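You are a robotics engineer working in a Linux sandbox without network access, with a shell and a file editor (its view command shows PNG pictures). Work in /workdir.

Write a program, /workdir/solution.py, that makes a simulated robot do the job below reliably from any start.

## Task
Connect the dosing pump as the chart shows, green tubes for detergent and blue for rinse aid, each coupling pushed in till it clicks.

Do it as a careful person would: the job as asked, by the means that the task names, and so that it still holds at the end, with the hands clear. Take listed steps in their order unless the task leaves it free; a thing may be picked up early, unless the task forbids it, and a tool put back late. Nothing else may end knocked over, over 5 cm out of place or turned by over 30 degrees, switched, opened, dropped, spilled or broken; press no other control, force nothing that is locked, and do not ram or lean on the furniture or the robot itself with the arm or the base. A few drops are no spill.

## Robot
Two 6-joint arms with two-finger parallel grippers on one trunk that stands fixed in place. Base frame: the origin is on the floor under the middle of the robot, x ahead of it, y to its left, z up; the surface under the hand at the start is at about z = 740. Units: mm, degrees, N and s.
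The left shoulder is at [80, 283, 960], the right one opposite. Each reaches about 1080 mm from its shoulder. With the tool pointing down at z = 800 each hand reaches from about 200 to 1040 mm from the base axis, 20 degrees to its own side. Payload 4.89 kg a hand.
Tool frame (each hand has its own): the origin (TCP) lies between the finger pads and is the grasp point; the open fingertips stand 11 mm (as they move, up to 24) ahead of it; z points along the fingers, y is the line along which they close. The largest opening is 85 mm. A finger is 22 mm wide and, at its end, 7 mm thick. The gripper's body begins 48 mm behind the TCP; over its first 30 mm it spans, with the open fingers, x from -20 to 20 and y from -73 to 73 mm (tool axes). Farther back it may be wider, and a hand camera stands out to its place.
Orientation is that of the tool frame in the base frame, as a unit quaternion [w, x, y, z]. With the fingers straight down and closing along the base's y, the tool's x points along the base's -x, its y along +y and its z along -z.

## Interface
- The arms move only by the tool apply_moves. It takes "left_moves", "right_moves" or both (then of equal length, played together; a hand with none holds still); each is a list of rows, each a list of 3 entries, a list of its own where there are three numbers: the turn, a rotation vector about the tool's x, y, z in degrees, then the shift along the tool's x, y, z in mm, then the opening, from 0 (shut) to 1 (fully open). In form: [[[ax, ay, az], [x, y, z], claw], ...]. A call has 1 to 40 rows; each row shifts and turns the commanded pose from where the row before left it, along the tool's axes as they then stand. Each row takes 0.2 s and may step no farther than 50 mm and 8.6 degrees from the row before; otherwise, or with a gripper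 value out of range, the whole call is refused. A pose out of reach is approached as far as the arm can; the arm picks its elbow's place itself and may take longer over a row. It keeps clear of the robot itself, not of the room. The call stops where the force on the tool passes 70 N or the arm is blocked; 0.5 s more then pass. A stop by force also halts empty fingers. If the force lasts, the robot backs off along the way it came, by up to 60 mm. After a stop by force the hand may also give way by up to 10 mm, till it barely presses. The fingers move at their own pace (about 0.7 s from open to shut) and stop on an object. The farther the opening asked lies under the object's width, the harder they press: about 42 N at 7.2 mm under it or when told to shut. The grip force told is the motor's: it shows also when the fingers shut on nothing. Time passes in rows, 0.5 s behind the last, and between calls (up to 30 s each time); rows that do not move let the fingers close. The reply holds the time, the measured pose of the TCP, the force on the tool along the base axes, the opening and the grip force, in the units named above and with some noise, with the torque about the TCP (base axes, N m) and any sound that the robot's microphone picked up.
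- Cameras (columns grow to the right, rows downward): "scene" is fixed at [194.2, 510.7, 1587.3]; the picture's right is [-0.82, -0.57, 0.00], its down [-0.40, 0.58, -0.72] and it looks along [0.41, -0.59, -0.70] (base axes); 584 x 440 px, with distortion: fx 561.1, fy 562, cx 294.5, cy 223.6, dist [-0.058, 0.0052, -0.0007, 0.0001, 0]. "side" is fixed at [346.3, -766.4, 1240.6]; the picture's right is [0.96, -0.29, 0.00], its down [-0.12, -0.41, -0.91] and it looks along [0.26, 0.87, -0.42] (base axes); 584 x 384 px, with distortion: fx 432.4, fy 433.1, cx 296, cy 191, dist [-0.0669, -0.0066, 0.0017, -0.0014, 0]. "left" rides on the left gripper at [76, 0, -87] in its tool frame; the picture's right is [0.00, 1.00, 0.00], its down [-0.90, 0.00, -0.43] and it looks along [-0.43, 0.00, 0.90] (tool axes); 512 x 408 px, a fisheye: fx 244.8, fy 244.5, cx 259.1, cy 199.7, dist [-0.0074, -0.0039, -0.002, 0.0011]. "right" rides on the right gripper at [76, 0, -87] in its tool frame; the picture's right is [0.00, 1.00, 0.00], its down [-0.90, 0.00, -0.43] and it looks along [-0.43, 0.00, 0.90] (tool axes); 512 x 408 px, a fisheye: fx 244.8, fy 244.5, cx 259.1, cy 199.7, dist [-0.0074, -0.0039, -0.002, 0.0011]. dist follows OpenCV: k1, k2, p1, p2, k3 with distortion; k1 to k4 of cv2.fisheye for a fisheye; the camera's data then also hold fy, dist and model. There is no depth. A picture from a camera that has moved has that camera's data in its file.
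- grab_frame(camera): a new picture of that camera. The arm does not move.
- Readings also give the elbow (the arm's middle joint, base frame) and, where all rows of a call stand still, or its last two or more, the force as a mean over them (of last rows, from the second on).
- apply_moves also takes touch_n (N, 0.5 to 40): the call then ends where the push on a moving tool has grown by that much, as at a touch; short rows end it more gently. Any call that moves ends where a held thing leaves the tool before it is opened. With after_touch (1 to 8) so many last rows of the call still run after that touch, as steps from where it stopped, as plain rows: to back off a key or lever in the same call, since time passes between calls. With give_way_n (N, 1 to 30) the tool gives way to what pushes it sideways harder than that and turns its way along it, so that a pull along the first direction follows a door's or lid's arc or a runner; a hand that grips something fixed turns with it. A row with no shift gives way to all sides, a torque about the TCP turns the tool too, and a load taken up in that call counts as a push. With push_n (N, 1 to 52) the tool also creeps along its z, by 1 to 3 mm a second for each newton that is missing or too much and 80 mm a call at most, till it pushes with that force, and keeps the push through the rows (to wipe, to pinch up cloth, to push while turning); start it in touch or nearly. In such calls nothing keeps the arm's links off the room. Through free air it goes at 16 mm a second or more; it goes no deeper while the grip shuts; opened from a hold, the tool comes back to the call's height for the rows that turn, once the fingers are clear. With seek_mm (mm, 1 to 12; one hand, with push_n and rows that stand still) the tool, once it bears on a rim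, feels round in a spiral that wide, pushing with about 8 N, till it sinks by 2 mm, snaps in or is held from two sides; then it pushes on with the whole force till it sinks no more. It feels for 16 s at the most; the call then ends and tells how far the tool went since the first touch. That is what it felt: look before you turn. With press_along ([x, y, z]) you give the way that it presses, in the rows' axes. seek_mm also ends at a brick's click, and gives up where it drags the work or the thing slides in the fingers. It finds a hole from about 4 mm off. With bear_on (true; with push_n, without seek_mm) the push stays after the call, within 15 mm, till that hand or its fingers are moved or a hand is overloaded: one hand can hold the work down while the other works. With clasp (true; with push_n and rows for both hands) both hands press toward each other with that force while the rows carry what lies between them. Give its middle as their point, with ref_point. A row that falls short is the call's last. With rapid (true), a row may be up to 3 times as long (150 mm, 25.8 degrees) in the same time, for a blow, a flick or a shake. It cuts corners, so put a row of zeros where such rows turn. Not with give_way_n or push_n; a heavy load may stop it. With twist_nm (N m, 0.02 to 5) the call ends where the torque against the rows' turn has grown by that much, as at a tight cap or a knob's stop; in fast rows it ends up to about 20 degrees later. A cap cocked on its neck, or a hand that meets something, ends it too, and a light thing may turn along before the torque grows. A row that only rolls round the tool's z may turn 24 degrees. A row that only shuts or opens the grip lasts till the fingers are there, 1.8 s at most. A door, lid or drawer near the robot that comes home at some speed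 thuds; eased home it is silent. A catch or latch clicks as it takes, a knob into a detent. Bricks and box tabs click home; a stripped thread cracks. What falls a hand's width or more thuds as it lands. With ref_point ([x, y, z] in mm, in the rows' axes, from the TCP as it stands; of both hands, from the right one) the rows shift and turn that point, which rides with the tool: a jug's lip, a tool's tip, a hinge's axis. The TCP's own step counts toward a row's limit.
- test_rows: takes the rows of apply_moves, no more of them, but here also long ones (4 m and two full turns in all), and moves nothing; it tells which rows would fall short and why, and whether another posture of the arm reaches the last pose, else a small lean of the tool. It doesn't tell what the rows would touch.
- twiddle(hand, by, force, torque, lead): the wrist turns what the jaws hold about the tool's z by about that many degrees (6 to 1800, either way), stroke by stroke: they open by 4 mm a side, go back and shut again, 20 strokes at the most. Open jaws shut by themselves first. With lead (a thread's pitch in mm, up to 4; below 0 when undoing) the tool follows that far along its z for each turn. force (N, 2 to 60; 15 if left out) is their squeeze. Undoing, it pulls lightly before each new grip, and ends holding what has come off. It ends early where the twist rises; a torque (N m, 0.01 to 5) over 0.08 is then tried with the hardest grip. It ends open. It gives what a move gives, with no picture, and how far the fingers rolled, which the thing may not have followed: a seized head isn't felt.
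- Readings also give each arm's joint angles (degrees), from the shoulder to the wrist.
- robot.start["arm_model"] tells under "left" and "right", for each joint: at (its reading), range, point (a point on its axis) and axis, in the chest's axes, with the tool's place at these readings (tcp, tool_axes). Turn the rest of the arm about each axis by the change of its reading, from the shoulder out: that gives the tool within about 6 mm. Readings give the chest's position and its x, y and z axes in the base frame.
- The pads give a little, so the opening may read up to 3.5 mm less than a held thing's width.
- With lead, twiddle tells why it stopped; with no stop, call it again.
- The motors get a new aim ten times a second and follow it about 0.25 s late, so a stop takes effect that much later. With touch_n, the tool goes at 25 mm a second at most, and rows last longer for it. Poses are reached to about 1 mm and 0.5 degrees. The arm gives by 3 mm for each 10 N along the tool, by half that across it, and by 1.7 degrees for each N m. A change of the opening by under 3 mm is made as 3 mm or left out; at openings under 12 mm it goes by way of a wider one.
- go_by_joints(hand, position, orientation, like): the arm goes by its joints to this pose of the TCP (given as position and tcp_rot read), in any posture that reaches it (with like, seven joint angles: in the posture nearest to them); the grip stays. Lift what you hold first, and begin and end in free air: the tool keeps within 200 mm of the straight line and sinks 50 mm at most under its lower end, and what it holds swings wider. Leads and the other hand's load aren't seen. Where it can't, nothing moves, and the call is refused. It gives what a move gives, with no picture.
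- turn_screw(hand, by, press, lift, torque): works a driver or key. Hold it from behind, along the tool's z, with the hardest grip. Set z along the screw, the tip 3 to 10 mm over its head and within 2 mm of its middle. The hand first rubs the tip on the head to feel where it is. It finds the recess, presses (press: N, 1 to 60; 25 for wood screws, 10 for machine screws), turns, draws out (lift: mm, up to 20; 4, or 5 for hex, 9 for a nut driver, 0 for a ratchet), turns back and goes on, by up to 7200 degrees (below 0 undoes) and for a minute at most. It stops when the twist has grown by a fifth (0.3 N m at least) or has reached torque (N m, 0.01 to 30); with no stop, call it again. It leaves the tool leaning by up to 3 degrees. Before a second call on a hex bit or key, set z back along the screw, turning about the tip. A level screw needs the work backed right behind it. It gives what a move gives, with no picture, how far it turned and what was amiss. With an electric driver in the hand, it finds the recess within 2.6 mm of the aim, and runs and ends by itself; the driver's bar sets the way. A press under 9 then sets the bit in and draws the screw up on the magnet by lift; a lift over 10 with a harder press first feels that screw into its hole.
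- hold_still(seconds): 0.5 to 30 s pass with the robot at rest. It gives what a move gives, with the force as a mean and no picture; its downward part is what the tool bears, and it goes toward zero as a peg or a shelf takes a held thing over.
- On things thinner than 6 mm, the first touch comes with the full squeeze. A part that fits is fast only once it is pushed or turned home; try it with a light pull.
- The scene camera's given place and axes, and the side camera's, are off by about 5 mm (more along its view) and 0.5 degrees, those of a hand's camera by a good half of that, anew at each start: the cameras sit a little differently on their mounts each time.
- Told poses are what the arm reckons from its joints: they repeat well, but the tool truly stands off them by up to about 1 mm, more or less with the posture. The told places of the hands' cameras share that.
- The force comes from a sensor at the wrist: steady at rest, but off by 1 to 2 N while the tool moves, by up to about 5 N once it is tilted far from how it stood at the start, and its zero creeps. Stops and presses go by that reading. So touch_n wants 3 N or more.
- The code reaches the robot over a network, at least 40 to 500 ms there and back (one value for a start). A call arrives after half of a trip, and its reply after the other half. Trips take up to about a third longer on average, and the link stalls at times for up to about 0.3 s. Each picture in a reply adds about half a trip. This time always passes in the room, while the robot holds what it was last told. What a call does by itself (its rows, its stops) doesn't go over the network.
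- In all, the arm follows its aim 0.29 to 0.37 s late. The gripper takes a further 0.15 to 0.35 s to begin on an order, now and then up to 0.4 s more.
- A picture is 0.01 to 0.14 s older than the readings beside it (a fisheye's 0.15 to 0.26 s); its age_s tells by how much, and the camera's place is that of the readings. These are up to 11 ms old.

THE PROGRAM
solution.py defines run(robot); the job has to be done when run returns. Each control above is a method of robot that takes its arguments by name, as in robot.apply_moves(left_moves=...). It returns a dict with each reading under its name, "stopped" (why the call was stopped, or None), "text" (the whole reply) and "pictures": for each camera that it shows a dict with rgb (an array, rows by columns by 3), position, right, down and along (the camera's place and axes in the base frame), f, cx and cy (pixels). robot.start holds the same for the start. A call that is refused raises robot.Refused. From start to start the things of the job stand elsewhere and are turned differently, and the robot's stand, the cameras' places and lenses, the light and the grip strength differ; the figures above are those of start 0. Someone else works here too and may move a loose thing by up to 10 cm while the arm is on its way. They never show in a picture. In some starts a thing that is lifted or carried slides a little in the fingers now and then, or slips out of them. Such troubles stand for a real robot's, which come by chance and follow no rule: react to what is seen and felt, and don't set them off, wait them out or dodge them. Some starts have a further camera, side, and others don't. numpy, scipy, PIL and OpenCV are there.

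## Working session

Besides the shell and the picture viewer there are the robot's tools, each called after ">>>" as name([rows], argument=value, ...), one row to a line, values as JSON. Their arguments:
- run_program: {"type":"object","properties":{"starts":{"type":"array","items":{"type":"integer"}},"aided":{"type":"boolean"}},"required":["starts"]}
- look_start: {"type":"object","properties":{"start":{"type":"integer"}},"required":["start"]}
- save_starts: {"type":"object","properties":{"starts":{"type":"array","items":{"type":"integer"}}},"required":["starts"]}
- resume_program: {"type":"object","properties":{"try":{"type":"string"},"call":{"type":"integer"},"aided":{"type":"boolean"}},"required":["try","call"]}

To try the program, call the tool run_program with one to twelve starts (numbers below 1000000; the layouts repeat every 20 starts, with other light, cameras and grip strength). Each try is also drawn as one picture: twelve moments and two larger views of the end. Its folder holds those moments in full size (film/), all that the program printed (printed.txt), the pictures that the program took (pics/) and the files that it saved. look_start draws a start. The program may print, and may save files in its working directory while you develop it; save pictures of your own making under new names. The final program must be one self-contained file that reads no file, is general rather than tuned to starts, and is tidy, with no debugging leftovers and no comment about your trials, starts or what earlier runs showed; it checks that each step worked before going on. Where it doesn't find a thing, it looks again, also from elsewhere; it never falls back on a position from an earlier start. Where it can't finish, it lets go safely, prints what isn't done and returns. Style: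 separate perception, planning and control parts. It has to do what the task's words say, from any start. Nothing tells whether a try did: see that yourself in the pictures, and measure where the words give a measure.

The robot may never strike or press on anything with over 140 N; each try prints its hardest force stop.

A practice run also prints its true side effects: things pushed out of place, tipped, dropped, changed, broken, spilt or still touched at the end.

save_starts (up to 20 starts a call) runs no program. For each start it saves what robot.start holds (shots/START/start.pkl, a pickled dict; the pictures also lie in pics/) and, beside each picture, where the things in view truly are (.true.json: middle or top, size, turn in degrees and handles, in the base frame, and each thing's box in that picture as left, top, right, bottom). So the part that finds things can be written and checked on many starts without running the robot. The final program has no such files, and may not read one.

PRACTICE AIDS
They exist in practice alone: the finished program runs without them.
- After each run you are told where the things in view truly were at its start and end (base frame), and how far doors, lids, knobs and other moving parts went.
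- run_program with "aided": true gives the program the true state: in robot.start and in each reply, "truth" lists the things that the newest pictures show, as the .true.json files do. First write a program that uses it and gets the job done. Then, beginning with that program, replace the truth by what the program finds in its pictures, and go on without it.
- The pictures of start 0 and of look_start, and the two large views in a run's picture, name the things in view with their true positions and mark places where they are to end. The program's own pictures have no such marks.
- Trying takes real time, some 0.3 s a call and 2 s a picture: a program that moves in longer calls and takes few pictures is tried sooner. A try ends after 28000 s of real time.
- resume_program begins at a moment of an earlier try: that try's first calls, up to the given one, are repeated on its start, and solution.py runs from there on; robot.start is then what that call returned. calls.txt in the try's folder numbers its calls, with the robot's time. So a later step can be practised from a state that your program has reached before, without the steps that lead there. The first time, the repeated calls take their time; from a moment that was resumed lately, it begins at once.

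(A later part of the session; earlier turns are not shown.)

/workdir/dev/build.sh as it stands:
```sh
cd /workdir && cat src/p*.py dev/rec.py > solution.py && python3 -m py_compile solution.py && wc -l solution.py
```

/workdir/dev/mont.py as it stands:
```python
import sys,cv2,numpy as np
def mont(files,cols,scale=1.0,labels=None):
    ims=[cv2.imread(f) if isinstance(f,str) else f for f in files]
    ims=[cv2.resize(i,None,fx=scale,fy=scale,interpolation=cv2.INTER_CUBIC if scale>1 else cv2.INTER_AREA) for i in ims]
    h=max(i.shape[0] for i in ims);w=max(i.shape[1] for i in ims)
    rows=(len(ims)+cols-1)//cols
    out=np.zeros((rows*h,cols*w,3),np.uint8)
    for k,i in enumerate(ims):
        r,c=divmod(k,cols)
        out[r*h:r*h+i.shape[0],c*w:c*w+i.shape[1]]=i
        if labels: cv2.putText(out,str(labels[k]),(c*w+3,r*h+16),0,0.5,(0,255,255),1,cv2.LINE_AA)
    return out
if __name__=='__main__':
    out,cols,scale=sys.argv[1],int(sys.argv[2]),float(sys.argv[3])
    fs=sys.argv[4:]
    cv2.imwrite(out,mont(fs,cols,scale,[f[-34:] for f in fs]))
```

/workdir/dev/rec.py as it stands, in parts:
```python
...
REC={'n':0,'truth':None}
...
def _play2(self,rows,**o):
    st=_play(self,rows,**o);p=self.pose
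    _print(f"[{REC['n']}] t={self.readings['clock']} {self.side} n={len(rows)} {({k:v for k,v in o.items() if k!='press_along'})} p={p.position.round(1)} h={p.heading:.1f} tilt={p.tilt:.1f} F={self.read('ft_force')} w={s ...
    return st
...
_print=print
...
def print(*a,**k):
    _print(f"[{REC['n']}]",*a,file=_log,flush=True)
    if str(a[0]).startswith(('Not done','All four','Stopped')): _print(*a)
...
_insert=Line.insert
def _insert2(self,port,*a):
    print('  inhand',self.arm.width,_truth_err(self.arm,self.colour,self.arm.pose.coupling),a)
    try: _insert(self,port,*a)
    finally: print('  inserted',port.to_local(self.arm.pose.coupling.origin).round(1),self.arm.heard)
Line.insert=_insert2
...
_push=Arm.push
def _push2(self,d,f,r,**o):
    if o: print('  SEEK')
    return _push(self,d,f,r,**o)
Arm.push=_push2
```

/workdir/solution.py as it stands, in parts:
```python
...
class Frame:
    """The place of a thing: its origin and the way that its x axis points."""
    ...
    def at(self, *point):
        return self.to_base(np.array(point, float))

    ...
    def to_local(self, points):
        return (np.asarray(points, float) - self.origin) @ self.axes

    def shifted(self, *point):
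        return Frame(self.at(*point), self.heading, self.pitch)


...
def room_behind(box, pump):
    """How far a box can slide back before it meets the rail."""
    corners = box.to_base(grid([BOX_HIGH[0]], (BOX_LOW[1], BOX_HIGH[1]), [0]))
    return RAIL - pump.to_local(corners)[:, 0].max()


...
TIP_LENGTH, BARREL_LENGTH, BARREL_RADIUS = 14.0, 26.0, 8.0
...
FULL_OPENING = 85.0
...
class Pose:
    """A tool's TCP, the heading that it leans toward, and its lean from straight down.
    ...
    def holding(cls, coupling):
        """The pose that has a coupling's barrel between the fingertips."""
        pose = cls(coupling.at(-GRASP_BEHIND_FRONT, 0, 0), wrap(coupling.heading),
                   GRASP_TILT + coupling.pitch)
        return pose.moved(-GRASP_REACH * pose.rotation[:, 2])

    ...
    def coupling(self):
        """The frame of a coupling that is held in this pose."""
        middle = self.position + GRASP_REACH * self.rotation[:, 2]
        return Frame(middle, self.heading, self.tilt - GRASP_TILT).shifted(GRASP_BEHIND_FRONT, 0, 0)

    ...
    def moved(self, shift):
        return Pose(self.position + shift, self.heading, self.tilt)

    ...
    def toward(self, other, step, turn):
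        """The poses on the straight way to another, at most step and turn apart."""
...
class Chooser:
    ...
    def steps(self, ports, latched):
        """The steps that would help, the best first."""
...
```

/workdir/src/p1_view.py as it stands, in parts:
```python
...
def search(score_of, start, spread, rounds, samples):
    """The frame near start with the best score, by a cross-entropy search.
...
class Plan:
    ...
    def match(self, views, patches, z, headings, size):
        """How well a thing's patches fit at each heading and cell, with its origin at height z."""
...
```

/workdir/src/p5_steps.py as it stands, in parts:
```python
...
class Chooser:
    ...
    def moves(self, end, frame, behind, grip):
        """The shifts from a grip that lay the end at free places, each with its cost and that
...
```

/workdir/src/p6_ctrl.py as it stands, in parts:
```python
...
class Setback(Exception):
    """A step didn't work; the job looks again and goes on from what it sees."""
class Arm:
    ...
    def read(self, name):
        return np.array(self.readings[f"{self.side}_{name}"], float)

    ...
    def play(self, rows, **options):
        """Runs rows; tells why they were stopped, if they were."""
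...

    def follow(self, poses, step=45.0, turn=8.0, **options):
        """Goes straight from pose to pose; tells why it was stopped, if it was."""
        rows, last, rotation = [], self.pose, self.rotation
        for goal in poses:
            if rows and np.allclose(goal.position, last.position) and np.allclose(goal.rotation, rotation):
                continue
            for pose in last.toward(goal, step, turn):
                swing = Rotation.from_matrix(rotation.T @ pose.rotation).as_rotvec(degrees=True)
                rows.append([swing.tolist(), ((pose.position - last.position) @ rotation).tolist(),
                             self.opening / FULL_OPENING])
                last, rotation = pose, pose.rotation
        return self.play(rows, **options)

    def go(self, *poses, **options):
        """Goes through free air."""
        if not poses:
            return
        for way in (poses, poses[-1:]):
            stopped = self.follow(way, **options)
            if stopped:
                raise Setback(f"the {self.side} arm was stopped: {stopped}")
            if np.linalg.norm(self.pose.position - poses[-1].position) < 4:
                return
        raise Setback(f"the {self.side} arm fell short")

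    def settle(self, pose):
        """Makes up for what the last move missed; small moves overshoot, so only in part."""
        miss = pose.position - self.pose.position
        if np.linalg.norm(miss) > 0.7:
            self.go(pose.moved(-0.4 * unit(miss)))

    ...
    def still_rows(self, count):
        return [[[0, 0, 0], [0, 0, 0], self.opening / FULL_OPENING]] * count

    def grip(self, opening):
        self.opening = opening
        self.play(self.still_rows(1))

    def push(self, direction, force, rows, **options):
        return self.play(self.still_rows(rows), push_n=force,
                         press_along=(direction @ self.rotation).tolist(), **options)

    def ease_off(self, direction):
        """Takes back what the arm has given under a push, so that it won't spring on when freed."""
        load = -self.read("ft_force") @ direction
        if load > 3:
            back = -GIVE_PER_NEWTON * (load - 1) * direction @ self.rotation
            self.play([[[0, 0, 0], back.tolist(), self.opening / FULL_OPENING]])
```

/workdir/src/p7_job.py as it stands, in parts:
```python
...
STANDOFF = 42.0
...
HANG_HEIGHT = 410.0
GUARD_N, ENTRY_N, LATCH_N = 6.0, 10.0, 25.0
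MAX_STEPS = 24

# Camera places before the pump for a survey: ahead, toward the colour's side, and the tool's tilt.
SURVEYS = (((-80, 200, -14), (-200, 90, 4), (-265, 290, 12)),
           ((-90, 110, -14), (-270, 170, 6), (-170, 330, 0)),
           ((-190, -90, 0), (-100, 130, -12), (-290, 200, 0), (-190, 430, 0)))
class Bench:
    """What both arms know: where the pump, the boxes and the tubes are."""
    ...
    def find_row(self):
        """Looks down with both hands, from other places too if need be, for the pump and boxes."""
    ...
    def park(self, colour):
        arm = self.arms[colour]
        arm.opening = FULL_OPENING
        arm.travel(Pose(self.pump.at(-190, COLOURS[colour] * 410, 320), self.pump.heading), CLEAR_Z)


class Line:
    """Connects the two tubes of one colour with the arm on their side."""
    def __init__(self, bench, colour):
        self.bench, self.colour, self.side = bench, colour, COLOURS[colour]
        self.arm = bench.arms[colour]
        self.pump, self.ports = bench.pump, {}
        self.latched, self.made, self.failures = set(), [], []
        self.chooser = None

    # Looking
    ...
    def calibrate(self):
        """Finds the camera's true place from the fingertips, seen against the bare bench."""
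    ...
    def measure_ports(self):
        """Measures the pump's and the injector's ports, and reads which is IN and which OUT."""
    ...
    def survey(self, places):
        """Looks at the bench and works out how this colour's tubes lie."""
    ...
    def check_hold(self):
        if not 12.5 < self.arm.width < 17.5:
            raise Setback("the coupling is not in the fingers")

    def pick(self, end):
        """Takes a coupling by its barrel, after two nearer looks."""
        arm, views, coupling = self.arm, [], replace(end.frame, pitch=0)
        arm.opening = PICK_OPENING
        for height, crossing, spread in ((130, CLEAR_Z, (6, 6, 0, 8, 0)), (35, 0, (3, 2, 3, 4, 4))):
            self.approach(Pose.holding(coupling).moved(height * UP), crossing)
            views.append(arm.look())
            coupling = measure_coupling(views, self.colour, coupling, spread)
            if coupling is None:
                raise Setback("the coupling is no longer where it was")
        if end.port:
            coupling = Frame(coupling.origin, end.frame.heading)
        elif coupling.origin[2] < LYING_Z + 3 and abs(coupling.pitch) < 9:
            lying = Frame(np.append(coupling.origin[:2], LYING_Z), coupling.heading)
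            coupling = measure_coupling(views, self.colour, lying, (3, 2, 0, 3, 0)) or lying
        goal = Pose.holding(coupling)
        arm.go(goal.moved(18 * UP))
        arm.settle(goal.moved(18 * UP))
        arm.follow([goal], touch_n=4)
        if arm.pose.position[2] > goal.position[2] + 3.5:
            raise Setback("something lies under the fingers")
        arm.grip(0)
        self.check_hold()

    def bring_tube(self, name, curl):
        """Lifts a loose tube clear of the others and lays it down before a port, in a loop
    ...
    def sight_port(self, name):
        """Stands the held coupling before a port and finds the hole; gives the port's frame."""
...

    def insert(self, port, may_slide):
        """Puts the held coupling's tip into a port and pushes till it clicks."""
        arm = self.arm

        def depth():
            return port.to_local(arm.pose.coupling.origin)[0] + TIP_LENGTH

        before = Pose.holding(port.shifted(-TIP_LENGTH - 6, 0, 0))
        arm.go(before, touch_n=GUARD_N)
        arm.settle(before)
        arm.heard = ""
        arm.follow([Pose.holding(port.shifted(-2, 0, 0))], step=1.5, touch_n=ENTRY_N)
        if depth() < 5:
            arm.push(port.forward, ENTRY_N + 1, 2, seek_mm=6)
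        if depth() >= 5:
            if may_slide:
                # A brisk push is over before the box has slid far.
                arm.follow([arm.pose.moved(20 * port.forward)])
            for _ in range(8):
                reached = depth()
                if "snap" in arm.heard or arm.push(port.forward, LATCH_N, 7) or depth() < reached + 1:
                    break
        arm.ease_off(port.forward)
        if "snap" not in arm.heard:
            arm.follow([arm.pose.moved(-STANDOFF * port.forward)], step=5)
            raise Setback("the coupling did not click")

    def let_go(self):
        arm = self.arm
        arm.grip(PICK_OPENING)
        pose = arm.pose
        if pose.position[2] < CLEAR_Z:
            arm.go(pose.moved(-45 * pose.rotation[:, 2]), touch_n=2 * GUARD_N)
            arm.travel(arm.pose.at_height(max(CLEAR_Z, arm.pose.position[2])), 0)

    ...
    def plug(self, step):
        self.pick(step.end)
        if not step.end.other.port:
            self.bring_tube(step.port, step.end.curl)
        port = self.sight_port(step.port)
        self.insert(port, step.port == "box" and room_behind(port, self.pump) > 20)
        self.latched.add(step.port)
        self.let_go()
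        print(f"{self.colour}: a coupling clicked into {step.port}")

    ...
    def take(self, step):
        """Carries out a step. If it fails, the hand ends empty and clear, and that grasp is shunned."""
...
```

```bash
cd /workdir && grep -A1 -E '^\[(6[4-6]|7[67])\]' runs/012_start23/moves.txt | grep -v '^--' | cut -c1-260 | head -70; cat dev/snaps.py
```

```text
[64] t=643.3 left n=1 {} p=[582.9  31.1 784. ] h=-55.8 tilt=27.6 F=[ 1.1  0.9 -0.3] w=29.9 stop=None []
      err [-0.1  0.6 -0.1]
[64] t=644.7 left n=1 {'touch_n': 4} p=[582.8  30.1 766.2] h=-55.9 tilt=28.0 F=[ 1.4  0.2 -0.1] w=29.9 stop=None []
      err [-0.2 -0.4  0.1]
[64] t=646.2 left n=1 {} p=[582.9  30.2 766.6] h=-55.8 tilt=28.1 F=[1.5 1.1 1.5] w=15.5 stop=None []
[64] t=653.6 left n=12 {'touch_n': 6.0} p=[622.1  13.  797.9] h=1.0 tilt=28.0 F=[0.6 1.2 0.6] w=15.5 stop=None []
      err [ 0.2  0.  -0.2]
[65] t=656.3 left n=1 {'touch_n': 6.0} p=[644.1  13.5 798.1] h=1.0 tilt=28.0 F=[ 0.1  1.2 -0.2] w=15.5 stop=None []
      err [ 0.2  0.1 -0. ]
[65] t=658.8 left n=12 {'touch_n': 10.0} p=[654.4  13.9 799.3] h=1.0 tilt=28.1 F=[-1.   1.7  3.1] w=15.5 stop=stopped in row 10 (left hand): the force on the tool changed by as much as was asked; the commanded pose now lies on the row's line, as far along as t
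      err [-7.5  0.2  1.2]
[65] t=661.9 left n=2 {'push_n': 11.0, 'seek_mm': 6} p=[660.3  13.9 800.4] h=0.6 tilt=26.6 F=[-0.3  1.9  0.5] w=15.5 stop=stopped in row 2 (left hand): it sank and bears again, or is held from two sides; the commanded pose is now the measured one []
[65] t=663.9 left n=7 {'push_n': 25.0} p=[661.1  13.7 801. ] h=0.7 tilt=25.7 F=[-24.7   5.7   5.8] w=15.5 stop=None []
[65] t=664.8 left n=1 {} p=[660.5  14.  800.1] h=0.7 tilt=26.7 F=[-1.6  1.6  1.5] w=15.5 stop=None []
[65] t=667.3 left n=9 {} p=[618.9  13.8 800.4] h=0.7 tilt=26.6 F=[1.4 1.4 0.2] w=15.5 stop=None []
      err [0.4 0.5 0.3]
[65] t=670.8 left n=6 {'touch_n': 6.0} p=[570.2 -28.3 806.5] h=-38.8 tilt=27.9 F=[ 1.9  2.2 -0.7] w=15.5 stop=None []
      err [-0.2 -0.2  0.4]
[65] t=673.5 left n=1 {'touch_n': 6.0} p=[570.6 -28.  766.9] h=-39.0 tilt=28.2 F=[1.  1.1 1.4] w=15.5 stop=stopped in row 1 (left hand): the force on the tool changed by as much as was asked; the commanded pose now lies on the row's line, as far along as the t
      err [0.4 0.3 0.9]
[65] t=674.8 left n=1 {} p=[570.6 -28.  766.9] h=-39.0 tilt=28.2 F=[1.1 1.2 0.8] w=30.2 stop=None []
[65] t=677.2 left n=1 {'touch_n': 12.0} p=[554.2 -15.3 806.6] h=-39.0 tilt=27.7 F=[ 1.4  0.8 -0.3] w=30.2 stop=None []
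      err [ 0.1 -0.7  0. ]
[65] t=678.9 left n=5 {} p=[553.8 -14.9 954.8] h=-38.9 tilt=27.6 F=[ 1.2  1.  -0.5] w=30.2 stop=None []
      err [-0.4  0.4 -0.2]
[65] t=681.4 left n=9 {} p=[659.  129.5 958. ] h=1.2 tilt=-13.7 F=[-0.7 -0.3 -1.2] w=85.3 stop=None []
      err [-0.2 -0.2  0.5]
[66] t=684.3 left n=5 {} p=[571.   18.5 978.1] h=0.9 tilt=3.8 F=[ 0.3  0.9 -0.4] w=85.3 stop=None []
      err [ 0.7  0.4 -0.7]
[76] t=771.5 left n=1 {} p=[621.4 110.2 784.1] h=36.2 tilt=27.9 F=[-0.5  1.4  0.4] w=29.9 stop=None []
      err [ 0.4  0.1 -0. ]
[76] t=773.2 left n=1 {'touch_n': 4} p=[620.6 110.5 766.4] h=36.7 tilt=27.9 F=[0.1 0.5 0. ] w=29.9 stop=None []
      err [-0.4  0.4  0.3]
[76] t=774.7 left n=1 {} p=[620.6 110.1 766.9] h=36.7 tilt=28.0 F=[0.1 1.5 2.3] w=15.8 stop=None []
[76] t=784.2 left n=9 {'touch_n': 6.0} p=[621.9  13.1 797.2] h=0.9 tilt=27.8 F=[0.6 1.2 0.2] w=15.8 stop=None []
      err [-0.   0.1 -0.9]
[77] t=787.0 left n=1 {'touch_n': 6.0} p=[644.   13.6 798. ] h=0.9 tilt=28.1 F=[ 0.4  1.  -0.3] w=15.8 stop=None []
      err [ 0.1  0.1 -0.1]
[77] t=790.3 left n=12 {'touch_n': 10.0} p=[659.6  13.4 799.3] h=1.0 tilt=28.2 F=[-0.8  1.7  1.1] w=15.8 stop=stopped in row 12 (left hand): the force on the tool changed by as much as was asked; the commanded pose now lies on the row's line, as far along as t
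      err [-2.3 -0.5  1.2]
[77] t=792.3 left n=7 {'push_n': 25.0} p=[661.9  13.5 799.3] h=0.9 tilt=27.3 F=[-25.4   4.3   5.5] w=15.8 stop=None []
[77] t=794.5 left n=7 {'push_n': 25.0} p=[662.1  13.5 799.2] h=0.9 tilt=27.3 F=[-24.9   4.2   5.4] w=15.8 stop=None []
[77] t=795.3 left n=1 {} p=[661.8  13.6 798.8] h=0.8 tilt=28.0 F=[-3.2  0.3  2.5] w=15.8 stop=None []
[77] t=797.8 left n=9 {} p=[621.2  12.9 798.2] h=0.9 tilt=28.0 F=[ 0.9  1.6 -0.4] w=15.8 stop=None []
      err [ 1.4  0.  -0.6]
[77] t=800.9 left n=7 {'touch_n': 6.0} p=[569.9  -3.6 806. ] h=41.2 tilt=28.1 F=[ 0.6  1.4 -0.5] w=15.8 stop=None []
      err [-0.1  0.2 -0.1]
[77] t=803.5 left n=1 {'touch_n': 6.0} p=[570.   -3.6 766.9] h=41.1 tilt=28.0 F=[-0.1  1.3  1. ] w=15.8 stop=stopped in row 1 (left hand): the force on the tool changed by as much as was asked; the commanded pose now lies on the row's line, as far along as the
      err [0.1 0.  0.9]
[77] t=804.7 left n=1 {} p=[570.   -3.6 766.9] h=41.1 tilt=28.0 F=[-0.5  1.3  0.2] w=29.5 stop=None []
[77] t=807.2 left n=1 {'touch_n': 12.0} p=[554.  -17.5 807.1] h=41.3 tilt=27.9 F=[-0.5  1.  -0.5] w=29.5 stop=None []
      err [-0.1  0.   0.5]
[77] t=808.9 left n=5 {} p=[553.6 -17.8 954.8] h=41.1 tilt=27.9 F=[ 0.1  0.6 -0.9] w=29.5 stop=None []
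      err [-0.4 -0.3 -0.2]
[77] t=812.2 left n=9 {} p=[658.7 130.1 958. ] h=0.9 tilt=-14.0 F=[-0.4  0.  -1.5] w=85.3 stop=None []
      err [-0.5  0.4  0.5]
import pickle,glob,sys,cv2,numpy as np
sys.path.insert(0,'/workdir/dev')
from mont import mont
def load1(f):
    d=pickle.load(open(f,'rb'))
    if d['pic']['rgb'].ndim<3: d['pic']['rgb']=cv2.imdecode(d['pic']['rgb'],1)
    return d
def load(run):
    return [load1(f) for f in sorted(glob.glob(f'{run}/snap*.pkl'))]
if __name__=='__main__':
    run,cols,scale=sys.argv[1],int(sys.argv[2]),float(sys.argv[3])
    S=load(run)
    idx=[int(a) for a in sys.argv[4:]] or range(len(S))
    cv2.imwrite('/workdir/view/a.png',mont([S[i]['pic']['rgb'][::-1,::-1,::-1].copy() for i in idx],cols,scale,[f"{i} {S[i]['cam']} {S[i]['tag'][:24]}" for i in idx]))
```

```bash
cd /workdir && for s in 20 21 22 23 24 25 26 27 28 29 30 31; do f=runs/012_start$s/log.txt; echo $s plugs $(grep -c 'STEP Plug' $f) shifts $(grep -c 'STEP Shift' $f) unplug $(grep -c 'STEP Unplug' $f) seek $(grep -c SEEK $f) noclick $(grep -c 'did not click' $f); grep -E '(green|blue): ' $f | grep -v 'clicked into' | sed 's/^\[[0-9]*\] //' | cut -c1-110 | sort | uniq -c; done
```

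```text
20 plugs 12 shifts 1 unplug 0 seek 4 noclick 4
      2 blue: the coupling did not click
      2 green: the coupling did not click
      1 green: the left arm was stopped: stopped in row 5 (left hand): the force on the tool changed by as much as was
21 plugs 12 shifts 4 unplug 0 seek 8 noclick 4
      3 blue: the coupling did not click
      1 green: the coupling did not click
22 plugs 19 shifts 8 unplug 0 seek 10 noclick 10
      3 blue: the coupling did not click
      2 blue: the right arm was stopped: stopped in row 4 (right hand): the force on the tool changed by as much as wa
      7 green: the coupling did not click
23 plugs 17 shifts 13 unplug 0 seek 12 noclick 12
      1 blue: the coupling did not click
     11 green: the coupling did not click
24 plugs 10 shifts 1 unplug 0 seek 6 noclick 2
      1 blue: the coupling did not click
      1 green: the coupling did not click
25 plugs 14 shifts 2 unplug 0 seek 8 noclick 6
      4 blue: the coupling did not click
      2 green: the coupling did not click
      1 green: the left arm was stopped: stopped in row 5 (left hand): the force on the tool changed by as much as was
26 plugs 11 shifts 1 unplug 0 seek 4 noclick 3
      2 blue: the coupling did not click
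      1 green: the coupling did not click
27 plugs 8 shifts 1 unplug 0 seek 3 noclick 0
28 plugs 44 shifts 25 unplug 0 seek 23 noclick 20
     10 blue: the box was not found
     18 blue: the coupling did not click
      2 blue: the right arm finds no clear way
      6 blue: the right arm was stopped: stopped in row 1 (right hand): the force on the tool changed by as much as wa
      2 blue: the tube is not in the fingers
      2 green: the coupling did not click
      1 green: the left arm was stopped: stopped in row 1 (left hand): the force on the tool changed by as much as was
29 plugs 33 shifts 27 unplug 2 seek 14 noclick 13
      4 blue: the coupling did not click
      1 blue: the right arm fell short
      9 blue: the right arm was stopped: stopped in row 1 (right hand): the force on the tool changed by as much as wa
      1 blue: the right arm was stopped: stopped in row 3 (right hand): the force on the tool changed by as much as wa
      4 blue: the right arm was stopped: stopped in row 4 (right hand): the force on the tool changed by as much as wa
      2 blue: the right arm was stopped: stopped in row 5 (right hand): the force on the tool changed by as much as wa
      9 green: the coupling did not click
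      1 green: the left arm fell short
30 plugs 10 shifts 6 unplug 0 seek 6 noclick 2
      1 blue: the coupling did not click
      1 green: the coupling did not click
31 plugs 15 shifts 2 unplug 0 seek 10 noclick 7
      2 blue: the coupling did not click
      1 blue: the right arm was stopped: stopped in row 4 (right hand): the force on the tool changed by as much as wa
      5 green: the coupling did not click
```

```bash
cd /workdir && cat > dev/ins.py <<'EOF'
import sys,re,glob
for d in sorted(glob.glob(sys.argv[1])):
    L=open(d+'/log.txt').read().splitlines()
    cur=None;out=[]
    for l in L:
        m=re.match(r'\[(\d+)\] (.*)',l)
        if not m: continue
        n,t=m.groups()
        if t.startswith('survey'): col=t.split()[1]
        if t.startswith('STEP Plug'): cur=dict(port=t.split()[2],seek='',col=col)
        if cur is None: continue
        if 'inhand' in t:
            m=re.search(r'inhand (\S+) err \[(.*?)\] tilt (\d+)',t)
            cur['in']=m.groups() if m else t
        if 'SEEK' in t: cur['seek']='S'
        if 'inserted' in t:
            v=[float(x) for x in re.search(r'\[(.*?)\]',t).group(1).split()]
            ok='snap' in t
            if not ok: v[0]+=42
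            i=cur['in']
            out.append(f"{d[-2:]} {n:>3} {cur['col'][0]} {cur['port'][:3]:3} {cur['seek']:1} {'OK' if ok else '--'} {v[0]:5.1f} {v[1]:4.1f} {v[2]:4.1f} | {i[0]} {' '.join(i[1].split())} t{i[2]}" if not isinstance(i,str) else f"{d[-2:]} {n:>3} {cur['col'][0]} {cur['port'][:3]:3} {cur['seek']:1} {'OK' if ok else '--'} {v[0]:5.1f} {v[1]:4.1f} {v[2]:4.1f}")
    print('\n'.join(out))
EOF
python3 dev/ins.py 'runs/012_start2[0-25-7]'
```

```text
20  15 b box   --  33.4  0.6 -0.1 | 15.6 -0.7 0. -0.4 t92
20  22 b box   OK   6.2  1.3  0.4 | 15.6 -0.5 0. -0.3 t90
20  28 b IN    OK   3.4  0.3 -0.8 | 16.4 -1.8 0.3 1.4 t85
20  34 b OUT S --   0.0  0.1  0.6 | 15.6 -0.8 -0.4 -0.9 t90
20  40 b inj   OK   3.1  0.1 -1.0 | 15.6 -0.6 -0.2 -0.3 t93
20  46 b OUT   OK   1.8  0.3  0.4 | 15.6 0.1 0.4 -0.7 t90
20  61 g box   OK  31.8  0.8  0.7 | 15.6 -1.6 -0.3 -1. t90
20  67 g IN    OK   2.6  0.1  0.7 | 15.6 -1.1 -0.7 -1.1 t90
20  76 g OUT   --  -3.9  0.2 -0.9 | 15.6 -0.7 -0.9 0.5 t96
20  82 g inj S OK   2.1  0.1 -1.3 | 15.6 -1.2 -0.7 -0.4 t98
20  88 g OUT S --  -1.1  0.8  0.8 | 16.0 -1.2 -0.5 -1. t89
20  94 g OUT S OK   2.3  0.2  0.6 | 15.6 -1.5 -0.4 -0.6 t90
21  14 b box S OK  27.3 -0.3  0.8 | 15.5 -0.1 0.6 -0.4 t90
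21  20 b IN  S OK   2.2  0.3  0.4 | 15.5 -0.1 -0.2 -0.4 t88
21  26 b OUT S --  -0.7  0.1  0.3 | 15.5 -0.9 0.4 -0.8 t90
21  32 b OUT S --  -2.4 -0.2  1.1 | 15.5 -1.2 -0.2 -0.4 t87
21  38 b inj   --   0.1  0.0 -1.3 | 15.5 -1.1 -0.4 -0.2 t94
21  44 b inj   OK   3.1  0.0  0.3 | 15.5 -0.5 -0.1 0.3 t89
21  50 b OUT S OK   2.3 -0.4  0.5 | 15.5 -0.6 -0.4 -0.7 t90
21  65 g box S OK   4.9 -0.5  0.6 | 15.5 -0.5 -0.6 -0.9 t90
21  71 g IN    OK   1.9  0.3  0.5 | 15.8 -0.1 0.2 -0.6 t90
21  77 g OUT   OK   1.0  0.0  0.6 | 15.5 -0.4 -0.4 -0.6 t90
21  89 g inj S --  -6.2  0.1  3.0 | 15.8 -0.2 0.6 1. t83
21 101 g inj S OK   1.7  0.0  0.4 | 15.5 0.4 0.2 -0.9 t90
22  14 b box   --  11.2 -0.2 -2.1 | 15.6 -1.3 0.3 -0.1 t96
22  21 b box S --   6.8  0.8  1.0 | 15.6 -0.7 0.4 -0.6 t90
22  28 b box   OK   1.5  0.1  0.7 | 15.6 -2. 0.1 -1. t90
22  34 b IN  S --  -1.2 -0.5  0.6 | 15.9 -1.5 0.2 -0.8 t89
22  40 b IN    OK   2.5  0.1  0.8 | 15.6 -1.4 0.4 -0.7 t90
22  63 b inj   OK   4.8 -1.0  0.9 | 15.6 -1.4 0.4 -0.5 t90
22  69 b OUT S OK   2.0  0.2  0.5 | 15.6 -1.1 0.6 -0.2 t91
22  85 g box S --   2.6  0.8  0.5 | 15.6 -1.4 0.3 -1.1 t90
22  92 g box S --  -3.2  0.3  1.0 | 15.6 -1. -0.1 -0.6 t90
22  99 g box   OK   0.8 -0.1 -0.3 | 15.6 -1.1 -0. -0.2 t92
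22 105 g IN  S --  -0.5  0.3  0.2 | 15.6 -1.6 -0.3 -1.1 t89
22 111 g IN  S --  -2.4 -1.0  1.7 | 15.9 -1.4 0.3 -0.3 t87
22 117 g IN    OK   3.7 -0.5  1.0 | 16.8 -2.5 -0.4 -0.2 t87
22 123 g OUT S --  -0.6  1.0  0.2 | 15.6 -2.2 -0.2 -1.1 t90
22 132 g OUT   OK   2.0 -0.1  0.8 | 15.6 -1.9 0.5 -0.7 t90
22 138 g inj   --  -2.1  0.4  0.0 | 15.9 -2.7 0.6 0.7 t86
22 144 g inj S --  -2.3 -0.5  1.3 | 15.9 -1.9 0.1 0.6 t84
22 159 g inj S OK   2.1  0.1  0.9 | 15.6 -0.2 -0.2 -0.7 t90
25  14 b box S OK  23.1 -1.0  0.8 | 15.6 -0.1 0.1 -1.2 t90
25  20 b IN  S OK   1.4  0.2  1.3 | 15.6 0.6 -0. -1.7 t90
25  26 b inj S OK   0.7  0.2  1.1 | 15.6 -1. -0.2 -1.2 t90
25  32 b OUT S --  -3.2  0.7  2.0 | 15.6 -0.8 0.4 -1. t90
25  38 b OUT S --  -2.4  0.9  1.5 | 16.0 -0.3 0.2 -0.5 t90
25  44 b OUT S --  -2.8  0.1  1.2 | 16.0 -0.4 0.1 -0.4 t90
25  50 b OUT S --  -3.8  0.1  1.8 | 15.6 -0.2 -0.5 -0.7 t90
25  56 b OUT   OK   2.1 -0.2  0.0 | 15.6 -1. 0.1 0.5 t90
25  71 g box   --  33.5 -0.1 -0.2 | 15.6 0.7 0.2 0. t92
25  81 g box   OK   5.8 -0.1  0.4 | 15.6 0.1 0.4 -0.4 t90
25  87 g IN    OK   2.1 -0.2  0.1 | 15.6 -0.3 -0.6 0. t90
25  96 g inj   OK   2.1 -0.4 -0.2 | 15.6 0.9 -0. -0.5 t90
25 102 g OUT S --  -4.1 -0.3  0.3 | 15.6 0.1 -0.3 -0.6 t90
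25 108 g OUT   OK  -0.7 -0.3  0.1 | 16.0 1.1 -0.3 -0.6 t90
26  14 b box S OK  29.9  0.3  0.6 | 15.6 1. -0.3 -0.5 t90
26  20 b IN  S OK   1.0 -0.2  1.0 | 16.0 1. -0.3 -0.3 t90
26  26 b inj S --  -2.9  0.7  0.7 | 15.6 0.9 -0.3 -0.8 t90
26  32 b inj   --  -1.8 -0.3  0.8 | 15.6 -0.6 -0.1 -0.2 t86
26  38 b inj   OK   2.2 -0.1  0.3 | 15.6 0.3 0.8 -0.1 t90
26  44 b OUT   OK   0.7  0.1  0.3 | 15.6 1.4 0.6 -0.2 t91
26  58 g IN    OK   0.3 -0.1 -0.5 | 15.6 0.8 -0.5 0.8 t91
26  64 g box S --  -2.0  0.3  0.4 | 16.0 -0.1 -0.1 -0.7 t90
26  70 g box   OK  -0.1  0.1 -0.1 | 15.6 0.5 0.8 -0.1 t90
26  76 g OUT   OK   0.4  0.2 -0.3 | 15.6 -0.7 -0. -0. t90
26  85 g inj   OK  -0.6 -0.0 -0.1 | 15.6 0. 0.3 -0.1 t90
27  14 b box   OK  16.1 -0.4  0.4 | 15.6 0.1 -0.3 -1. t90
27  20 b IN    OK   1.8  0.3  0.5 | 15.6 -0.5 -0.1 -1.1 t90
27  26 b inj   OK   2.2 -0.0  0.4 | 15.6 -1.1 0.2 -0.6 t90
27  32 b OUT   OK   1.8  0.6  0.3 | 15.6 -0.4 0.2 0.1 t90
27  50 g box   OK  45.1  2.3 -0.7 | 15.6 -2.6 -0.2 -0.7 t90
27  59 g IN  S OK   2.2  1.6  0.5 | 15.6 -2.9 -0.5 0.1 t90
27  65 g inj S OK   0.1  0.8  0.3 | 15.6 -1.8 0.3 -0.9 t90
27  71 g OUT S OK   2.2  1.6  0.2 | 16.1 -2.1 -0.3 0. t90
```

```bash
cd /workdir && cat > dev/insd.py <<'EOF'
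import sys,re
d=sys.argv[1]
L=open(f'runs/{d}/moves.txt').read().splitlines()
for n in sys.argv[2:]:
    M=[l for l in L if l.startswith(f'[{n}]')]
    for l in M[:7]:
        l=re.sub(r'stop=stopped.*?(\[.*)?$',lambda m:'STOP '+(m.group(1) or ''),l).replace('stop=None','').replace("'","")
        print(re.sub(r' +',' ',l)[:170])
        if 'n=9 {}' in l or 'snap' in l: break
EOF
python3 dev/insd.py 012_start25 32 38 44 56 87 96 102; python3 dev/insd.py 012_start20 15 34 76; sed -n 1,75p src/p3_tubes.py
```

```text
[32] t=316.8 right n=1 {touch_n: 6.0} p=[743.7 -54.4 798.5] h=0.3 tilt=28.0 F=[-0.3 0. 1.6] w=15.6 []
[32] t=319.4 right n=13 {touch_n: 10.0} p=[753.5 -54.3 798.7] h=0.3 tilt=28.1 F=[-0.2 -0.2 1.9] w=15.6 STOP []
[32] t=323.7 right n=2 {push_n: 11.0, seek_mm: 6} p=[761.5 -53.7 800.7] h=0.5 tilt=26.0 F=[-1.3 -0.1 1.6] w=15.6 STOP []
[32] t=325.7 right n=7 {push_n: 25.0} p=[762.4 -53.7 801.2] h=0.3 tilt=25.0 F=[-24.7 -3.7 5.1] w=15.6 []
[32] t=326.6 right n=1 {} p=[761.7 -53.7 800.4] h=0.3 tilt=26.2 F=[-1.1 0.3 1.1] w=15.6 []
[32] t=329.1 right n=9 {} p=[719.5 -54. 801. ] h=0.5 tilt=25.9 F=[0.1 0.1 1.9] w=15.6 []
[38] t=389.0 right n=1 {touch_n: 6.0} p=[743.5 -54.7 798. ] h=0.4 tilt=27.9 F=[-0.4 0. 1.7] w=16.0 []
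[38] t=391.4 right n=13 {touch_n: 10.0} p=[753.6 -54.1 798.6] h=0.4 tilt=27.9 F=[-0.2 0.1 2. ] w=16.0 STOP []
[38] t=396.0 right n=2 {push_n: 11.0, seek_mm: 6} p=[761.9 -54.3 800.5] h=0.8 tilt=26.0 F=[-1.4 -1. 2.1] w=16.0 STOP []
[38] t=398.2 right n=7 {push_n: 25.0} p=[762.8 -53.7 801. ] h=0.8 tilt=25.0 F=[-24.9 -3.6 5.1] w=16.0 []
[38] t=399.1 right n=1 {} p=[762.2 -53.9 800.4] h=0.7 tilt=26.1 F=[-2.5 -0.3 2.5] w=16.0 []
[38] t=401.6 right n=9 {} p=[720.3 -53.9 800.5] h=0.7 tilt=25.8 F=[ 0.2 -0.1 1.6] w=16.0 []
[44] t=463.2 right n=1 {touch_n: 6.0} p=[743.8 -54. 798.2] h=0.8 tilt=28.0 F=[-0.7 -0.1 1.7] w=16.0 []
[44] t=465.8 right n=13 {touch_n: 10.0} p=[753.6 -54. 799.4] h=0.6 tilt=28.0 F=[-1.3 -0.4 3.6] w=16.0 STOP []
[44] t=468.8 right n=2 {push_n: 11.0, seek_mm: 6} p=[760.2 -53.8 800.7] h=1.0 tilt=26.4 F=[-1.5 0. 1.6] w=16.0 STOP []
[44] t=471.1 right n=7 {push_n: 25.0} p=[762. -53.7 800.8] h=0.8 tilt=25.5 F=[-23.8 -3.1 6. ] w=16.0 []
[44] t=473.2 right n=7 {push_n: 25.0} p=[762.1 -53.7 800.9] h=0.8 tilt=25.3 F=[-24.9 -3.1 4.9] w=16.0 []
[44] t=474.1 right n=1 {} p=[761.5 -53.7 800.3] h=0.8 tilt=26.5 F=[-3.3 -0.4 2.6] w=16.0 []
[44] t=476.5 right n=9 {} p=[719.7 -54.7 800. ] h=0.7 tilt=26.4 F=[0.1 0. 1.5] w=16.0 []
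[56] t=601.2 right n=1 {touch_n: 6.0} p=[744.5 -54.5 797.6] h=0.9 tilt=28.4 F=[-0.2 -0.3 1.5] w=15.6 []
[56] t=602.1 right n=1 {} p=[744.8 -54.6 799.2] h=0.5 tilt=27.9 F=[-0.5 0.1 1.4] w=15.6 []
[56] t=605.1 right n=12 {touch_n: 10.0} p=[760. -54.2 798.2] h=0.2 tilt=27.7 F=[-7. -2. 3.8] w=15.6 []
[56] t=607.2 right n=7 {push_n: 25.0} p=[766.4 -54. 798.4] h=0.7 tilt=27.3 F=[-24.3 -3.7 7.8] w=15.6 [heard: snap]
[87] t=935.1 left n=1 {touch_n: 6.0} p=[742.8 113.3 798.4] h=1.4 tilt=27.9 F=[-1.2 -1.1 -1.4] w=15.6 []
[87] t=938.4 left n=13 {touch_n: 10.0} p=[759.1 113.1 798. ] h=1.4 tilt=28.0 F=[-6.3 -0.6 1.6] w=15.6 []
[87] t=940.5 left n=7 {push_n: 25.0} p=[765.7 113.1 798.5] h=1.3 tilt=27.3 F=[-24.7 0.5 4.2] w=15.6 [heard: snap]
[96] t=1066.6 left n=1 {touch_n: 6.0} p=[742.6 229.2 797.4] h=1.6 tilt=28.2 F=[-1.1 -1.3 -0.8] w=15.6 []
[96] t=1067.5 left n=1 {} p=[742.4 228.1 798.5] h=1.1 tilt=27.9 F=[-0.1 -0.7 -1.7] w=15.6 []
[96] t=1070.8 left n=13 {touch_n: 10.0} p=[758.2 229.3 797.9] h=1.4 tilt=28.3 F=[-7.8 -3.8 2.1] w=15.6 []
[96] t=1072.8 left n=7 {push_n: 25.0} p=[764.6 229.3 798.1] h=1.3 tilt=27.5 F=[-21.5 -2.5 4.2] w=15.6 [heard: snap]
[102] t=1120.3 left n=1 {touch_n: 6.0} p=[743.7 61.6 798.5] h=1.1 tilt=27.8 F=[-0.7 -1.5 -1.2] w=15.6 []
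[102] t=1121.2 left n=1 {} p=[744.4 60.6 798.1] h=1.7 tilt=28.2 F=[-0.5 -1.2 -1.6] w=15.6 []
[102] t=1123.6 left n=13 {touch_n: 10.0} p=[752.6 60.9 797.9] h=1.6 tilt=28.0 F=[-1.2 -0.5 -0.4] w=15.6 STOP []
[102] t=1127.6 left n=2 {push_n: 11.0, seek_mm: 6} p=[760.4 61.2 799.8] h=1.1 tilt=26.0 F=[-1.5 -0.5 -1.1] w=15.6 STOP []
[102] t=1129.7 left n=7 {push_n: 25.0} p=[761.4 60.9 800.4] h=1.3 tilt=25.0 F=[-24.8 3. 2.8] w=15.6 []
[102] t=1130.5 left n=1 {} p=[760.9 61. 799.9] h=1.1 tilt=26.0 F=[-1.8 -0.8 -1.8] w=15.6 []
[102] t=1133.0 left n=9 {} p=[719. 60.2 799.3] h=1.2 tilt=25.9 F=[ 0. -1. -0.9] w=15.6 []
[15] t=118.4 right n=1 {touch_n: 6.0} p=[ 610.3 -311.2 797.3] h=3.6 tilt=28.3 F=[-0.3 0.3 0. ] w=15.6 []
[15] t=119.3 right n=1 {} p=[ 610.3 -311.3 798.2] h=3.0 tilt=27.5 F=[-0.1 -0.2 0.4] w=15.6 []
[15] t=122.5 right n=12 {touch_n: 10.0} p=[ 626.2 -310. 797.8] h=3.2 tilt=27.9 F=[-6.6 0.3 1.2] w=15.6 []
[15] t=123.5 right n=1 {} p=[ 645.3 -309.2 796.9] h=3.2 tilt=27.5 F=[-7.5 -0.7 -0.9] w=15.6 []
[15] t=125.7 right n=7 {push_n: 25.0} p=[ 660.5 -308.1 797. ] h=3.1 tilt=27.4 F=[-12.4 0.1 -0.9] w=15.6 []
[15] t=127.9 right n=7 {push_n: 25.0} p=[ 663.2 -305.3 797.3] h=3.5 tilt=26.9 F=[-24. 5.3 0.8] w=15.6 []
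[15] t=130.1 right n=7 {push_n: 25.0} p=[ 663.6 -304.6 797.1] h=3.5 tilt=26.9 F=[-24.1 6. 0.5] w=15.6 []
[34] t=379.2 right n=1 {touch_n: 6.0} p=[643.5 -53.4 797.9] h=-0.4 tilt=28.1 F=[ 0.2 -0.6 -0.4] w=15.6 []
[34] t=380.2 right n=1 {} p=[643.3 -54.2 798.9] h=0.2 tilt=27.8 F=[ 0.4 -0.2 -0.3] w=15.6 []
[34] t=382.7 right n=13 {touch_n: 10.0} p=[653.7 -54.1 798.4] h=0.0 tilt=28.2 F=[ 0.1 -0.8 0.3] w=15.6 STOP []
[34] t=387.0 right n=2 {push_n: 11.0, seek_mm: 6} p=[661.3 -54. 800.1] h=-0.2 tilt=25.8 F=[-0.8 -1. -0.3] w=15.6 STOP []
[34] t=389.2 right n=7 {push_n: 25.0} p=[662.6 -54. 800.5] h=-0.1 tilt=24.7 F=[-24.3 -3. 3.7] w=15.6 []
[34] t=390.2 right n=1 {} p=[661.9 -53.9 799.8] h=-0.1 tilt=25.8 F=[-3.2 -0.7 1.1] w=15.6 []
[34] t=392.8 right n=9 {} p=[622.3 -53.9 799.7] h=-0.1 tilt=25.7 F=[ 0.7 -0.4 -0.2] w=15.6 []
[76] t=859.8 left n=1 {touch_n: 6.0} p=[644.4 62.2 798.1] h=0.7 tilt=27.9 F=[-0.2 2. -0.3] w=15.6 []
[76] t=863.0 left n=13 {touch_n: 10.0} p=[656.6 62.3 796.4] h=1.1 tilt=27.7 F=[-1.5 1.6 -3.2] w=15.6 STOP []
[76] t=865.2 left n=7 {push_n: 25.0} p=[659.8 62.1 796.9] h=1.1 tilt=27.0 F=[-24.9 4.4 0.6] w=15.6 []
[76] t=867.4 left n=7 {push_n: 25.0} p=[660. 62.1 797. ] h=1.1 tilt=27.0 F=[-25.1 4.6 0.9] w=15.6 []
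[76] t=868.4 left n=1 {} p=[659.9 62.3 796.7] h=1.2 tilt=27.4 F=[-0.6 2.1 -3.8] w=15.6 []
[76] t=871.0 left n=9 {} p=[618.8 61.9 797.1] h=1.1 tilt=28.2 F=[ 0.6 2.4 -0.1] w=15.6 []


# ----------------------------------------------------------------------------
# Perception: the tubes and their couplings
# ----------------------------------------------------------------------------
# A coupling's frame lies in the front of its barrel and points to its tip, so a coupling that
# is pushed home has the frame of its port.

TIP_LENGTH, BARREL_LENGTH, BARREL_RADIUS = 14.0, 26.0, 8.0
TUBE_LENGTH, TUBE_RADIUS = 500.0, 3.0
TRACE_STEP = 8.0
BENCH_FRONT = -290.0


@dataclass(eq=False)
class End:
    """One end of a tube: its coupling, the port that this sits in, the tube's way from it and
    its other end. Where the coupling doesn't show, the frame is where the tube is lost."""
    frame: Frame
    port: str = None
    path: np.ndarray = None
    other: "End" = None
    shown: bool = True

    @classmethod
    def lost(cls, path, other=None):
        heading = heading_of(path[0] - path[min(2, len(path) - 1)])
        return cls(Frame(path[0], heading).shifted(BARREL_LENGTH, 0, 0), None, path, other, False)

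    @property
    def curl(self):
        """1 if the tube bends round to the coupling's left, else -1."""
        return 1 if self.frame.to_local(self.other.frame.at(-60, 0, 0))[1] > 0 else -1


class Sight:
    """Several views taken together, which tell where in space there is tube of a colour."""

    def __init__(self, views, pump, boxes):
        self.views, self.pump = views, pump
        self.solids = obstacles(pump, boxes)
        self.tints = {colour: [] for colour in COLOURS}
        for view in views:
            rows, columns = view.channel("plain").shape
            rays = view.ray(grid(range(rows), range(columns))[:, ::-1]).astype(np.float32)
            on_box = sum(box_hits(box.origin[None], box.axes[None], view.position, rays)[0]
                         for box in boxes)
            unknown = ndimage.binary_dilation(on_box.reshape(rows, columns), iterations=3,
                                              border_value=1)
            raw = {colour: np.maximum(view.channel(colour), view.channel(colour + " hue"))
                   for colour in COLOURS}
            for colour, other in itertools.permutations(COLOURS):
                tinted = raw[colour][(raw[colour] > 0.3) & ~unknown]
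                full = np.clip(np.percentile(tinted, 70), 0.55, 0.9) if len(tinted) else 0.85
                self.tints[colour].append(np.where(unknown | (raw[other] > 0.35), np.nan,
                                                   np.clip(raw[colour] / full, 0, 1)))

    def tint(self, colour, points):
        """From 0 (bare) to 1 (tube): the least and the mean that the views make of these points."""
        tints = np.array([interpolate(tint, view.project(points))
                          for view, tint in zip(self.views, self.tints[colour])])
        known = np.isfinite(tints)
        least = np.where(known, tints, 1).min(0)
        mean = np.where(known, tints, 0).sum(0) / np.maximum(known.sum(0), 1)
        trust = np.minimum(known.sum(0) / 2, 1)
        return trust * np.array([least, mean]) + (1 - trust) * 0.3

    def support(self, colour, points):
        return self.tint(colour, points).mean(0)

    def in_solid(self, points, margin):
        return np.min([block.distance(points) for block in self.solids], 0) < margin

    def holds_tube(self, points):
        """Whether a tube of either colour shows at these points from every side."""
```

```bash
cd /workdir && tail -qn1 runs/012_start*/log.txt | tr '\n' ';'; python3 - <<'EOF'
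import re
p='src/p7_job.py';s=open(p).read()
a=s.index('    def insert(self, port, may_slide):');b=s.index('    def let_go(self):')
s=s[:a]+'''    def insert(self, port):
        """Puts the held coupling's tip into a port and pushes till it clicks, rocking it if it binds."""
        arm = self.arm

        def has_entered():
            return port.to_local(arm.pose.coupling.origin)[0] + TIP_LENGTH > RIM_DEPTH

        before = Pose.holding(port.shifted(-TIP_LENGTH - 6, 0, self.sag))
        arm.go(before, touch_n=GUARD_N)
        arm.settle(before)
        arm.heard = ""
        arm.follow([before.moved((TIP_LENGTH + 4) * port.forward)], step=1.5, touch_n=ENTRY_N)
        if not has_entered():
            arm.push(port.forward, ENTRY_N + 1, seek_mm=6)
        for pitch, force in ROCKING:
            if "snap" in arm.heard or not has_entered():
                break
            pivot = Frame(arm.pose.coupling.at(TIP_LENGTH / 2, 0, 0), port.heading, pitch)
            arm.push(port.forward, force, Pose.holding(pivot.shifted(-TIP_LENGTH / 2, 0, 0)))
        arm.ease_off(port.forward)
        if "snap" not in arm.heard:
            arm.follow([arm.pose.moved(-STANDOFF * port.forward)], step=5)
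            raise Setback("the coupling did not click")

'''+s[b:]
s=s.replace('''        self.insert(port, step.port == "box" and room_behind(port, self.pump) > 20)''','''        self.insert(port)''')
s=s.replace('''GUARD_N, ENTRY_N, LATCH_N = 6.0, 10.0, 25.0
''','''GUARD_N, ENTRY_N = 6.0, 10.0
RIM_DEPTH = 5.5
''')
s=s.replace('''# Camera places before''','''# The pushes on a coupling, each with the pitch to which it is rocked and the force.
ROCKING = ((1, 25), (0, 25), (3, 27), (6, 27), (1, 27), (-3, 27), (-6, 27), (-1, 32), (4, 32), (9, 32), (0, 32))

# Camera places before''')
s=s.replace('''        arm.grip(0)
        self.check_hold()
''','''        arm.grip(0)
        self.check_hold()
        self.sag = arm.pose.coupling.origin[2] - coupling.origin[2]
''')
s=s.replace('''        self.chooser = None
''','''        self.chooser, self.sag = None, 0.0
''')
open(p,'w').write(s)
p='src/p6_ctrl.py';s=open(p).read()
a=s.index('    def follow(self');b=s.index('    def go(self')
s=s[:a]+'''    def rows_through(self, poses, step, turn):
        rows, last, rotation = [], self.pose, self.rotation
        for goal in poses:
            if rows and np.allclose(goal.position, last.position) and np.allclose(goal.rotation, rotation):
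                continue
            for pose in last.toward(goal, step, turn):
                swing = Rotation.from_matrix(rotation.T @ pose.rotation).as_rotvec(degrees=True)
                rows.append([swing.tolist(), ((pose.position - last.position) @ rotation).tolist(),
                             self.opening / FULL_OPENING])
                last, rotation = pose, pose.rotation
        return rows

    def follow(self, poses, step=45.0, turn=8.0, **options):
        """Goes straight from pose to pose; tells why it was stopped, if it was."""
        return self.play(self.rows_through(poses, step, turn), **options)

'''+s[b:]
a=s.index('    def push(self');b=s.index('    def ease_off(self')
s=s[:a]+'''    def push(self, direction, force, *poses, **options):
        """Presses in a direction with a force, while the tool slowly turns through these poses."""
        rows = self.rows_through(poses, 1.0, 0.7) + self.still_rows(5)
        return self.play(rows, push_n=force, press_along=(direction @ self.rotation).tolist(), **options)

'''+s[b:]
open(p,'w').write(s)
p='dev/rec.py';s=open(p).read()
s=s.replace('''def _push2(self,d,f,r,**o):
    if o: print('  SEEK')
    return _push(self,d,f,r,**o)''','''def _push2(self,d,f,*r,**o):
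    if 'seek_mm' in o: print('  SEEK')
    elif r: REC['rocks']=REC.get('rocks',0)+1
    return _push(self,d,f,*r,**o)''')
s=s.replace('''    try: _insert(self,port,*a)
    finally: print('  inserted',port.to_local(self.arm.pose.coupling.origin).round(1),self.arm.heard)''','''    REC['rocks']=0
    try: _insert(self,port,*a)
    finally: print('  inserted',port.to_local(self.arm.pose.coupling.origin).round(1),self.arm.heard,'rocks',REC['rocks'])''')
s=s.replace("F={self.read('ft_force')} w=","F={self.read('ft_force')} T={self.read('torque')} w=")
open(p,'w').write(s)
EOF
cat > dev/exp_ins.py <<'EOF'

def _run(robot):
    global GRASP_TILT
    bench=Bench(robot);bench.find_row();bench.park('green')
    line=Line(bench,'blue');line.calibrate();line.measure_ports();arm=line.arm
    for k in range(5):
        line.survey(SURVEYS[0])
        st=next(line.chooser.steps(line.ports,line.latched))
        if isinstance(st,Plug): break
        line.take(st)
    line.pick(st.end);line.bring_tube('OUT',st.end.curl);sag=line.sag
    for d,dz in ((0,0),(0,1),(0,-1),(0,2),(0,-2),(-3,0),(3,0),(-5,0.8),(5,-0.8),(0,0),(-8,1.5),(8,-1.5),(0,0)):
        GRASP_TILT=28.0
        port=line.sight_port('OUT')
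        print('CASE',d,dz);_print('CASE',d,dz,file=_mv)
        GRASP_TILT=28.0+d;line.sag=sag+dz
        try:
            line.insert(port)
            arm.go(arm.pose.moved(-STANDOFF*port.forward),step=4)
        except Setback as e: print(e)
EOF
cat src/p*.py dev/rec.py dev/exp_ins.py > solution.py && python3 -m py_compile solution.py
```

```text
[100] real 1546 cpu 61;[107] real 1661 cpu 70;[165] real 2444 cpu 116;[161] real 2293 cpu 127;[86] real 1181 cpu 54;[114] real 1700 cpu 75;[91] real 1406 cpu 59;[77] real 948 cpu 46;[426] real 5711 cpu 313;[312] real 4010 cpu 231;[104] real 1670 cpu 70;[122] real 1956 cpu 81;
```

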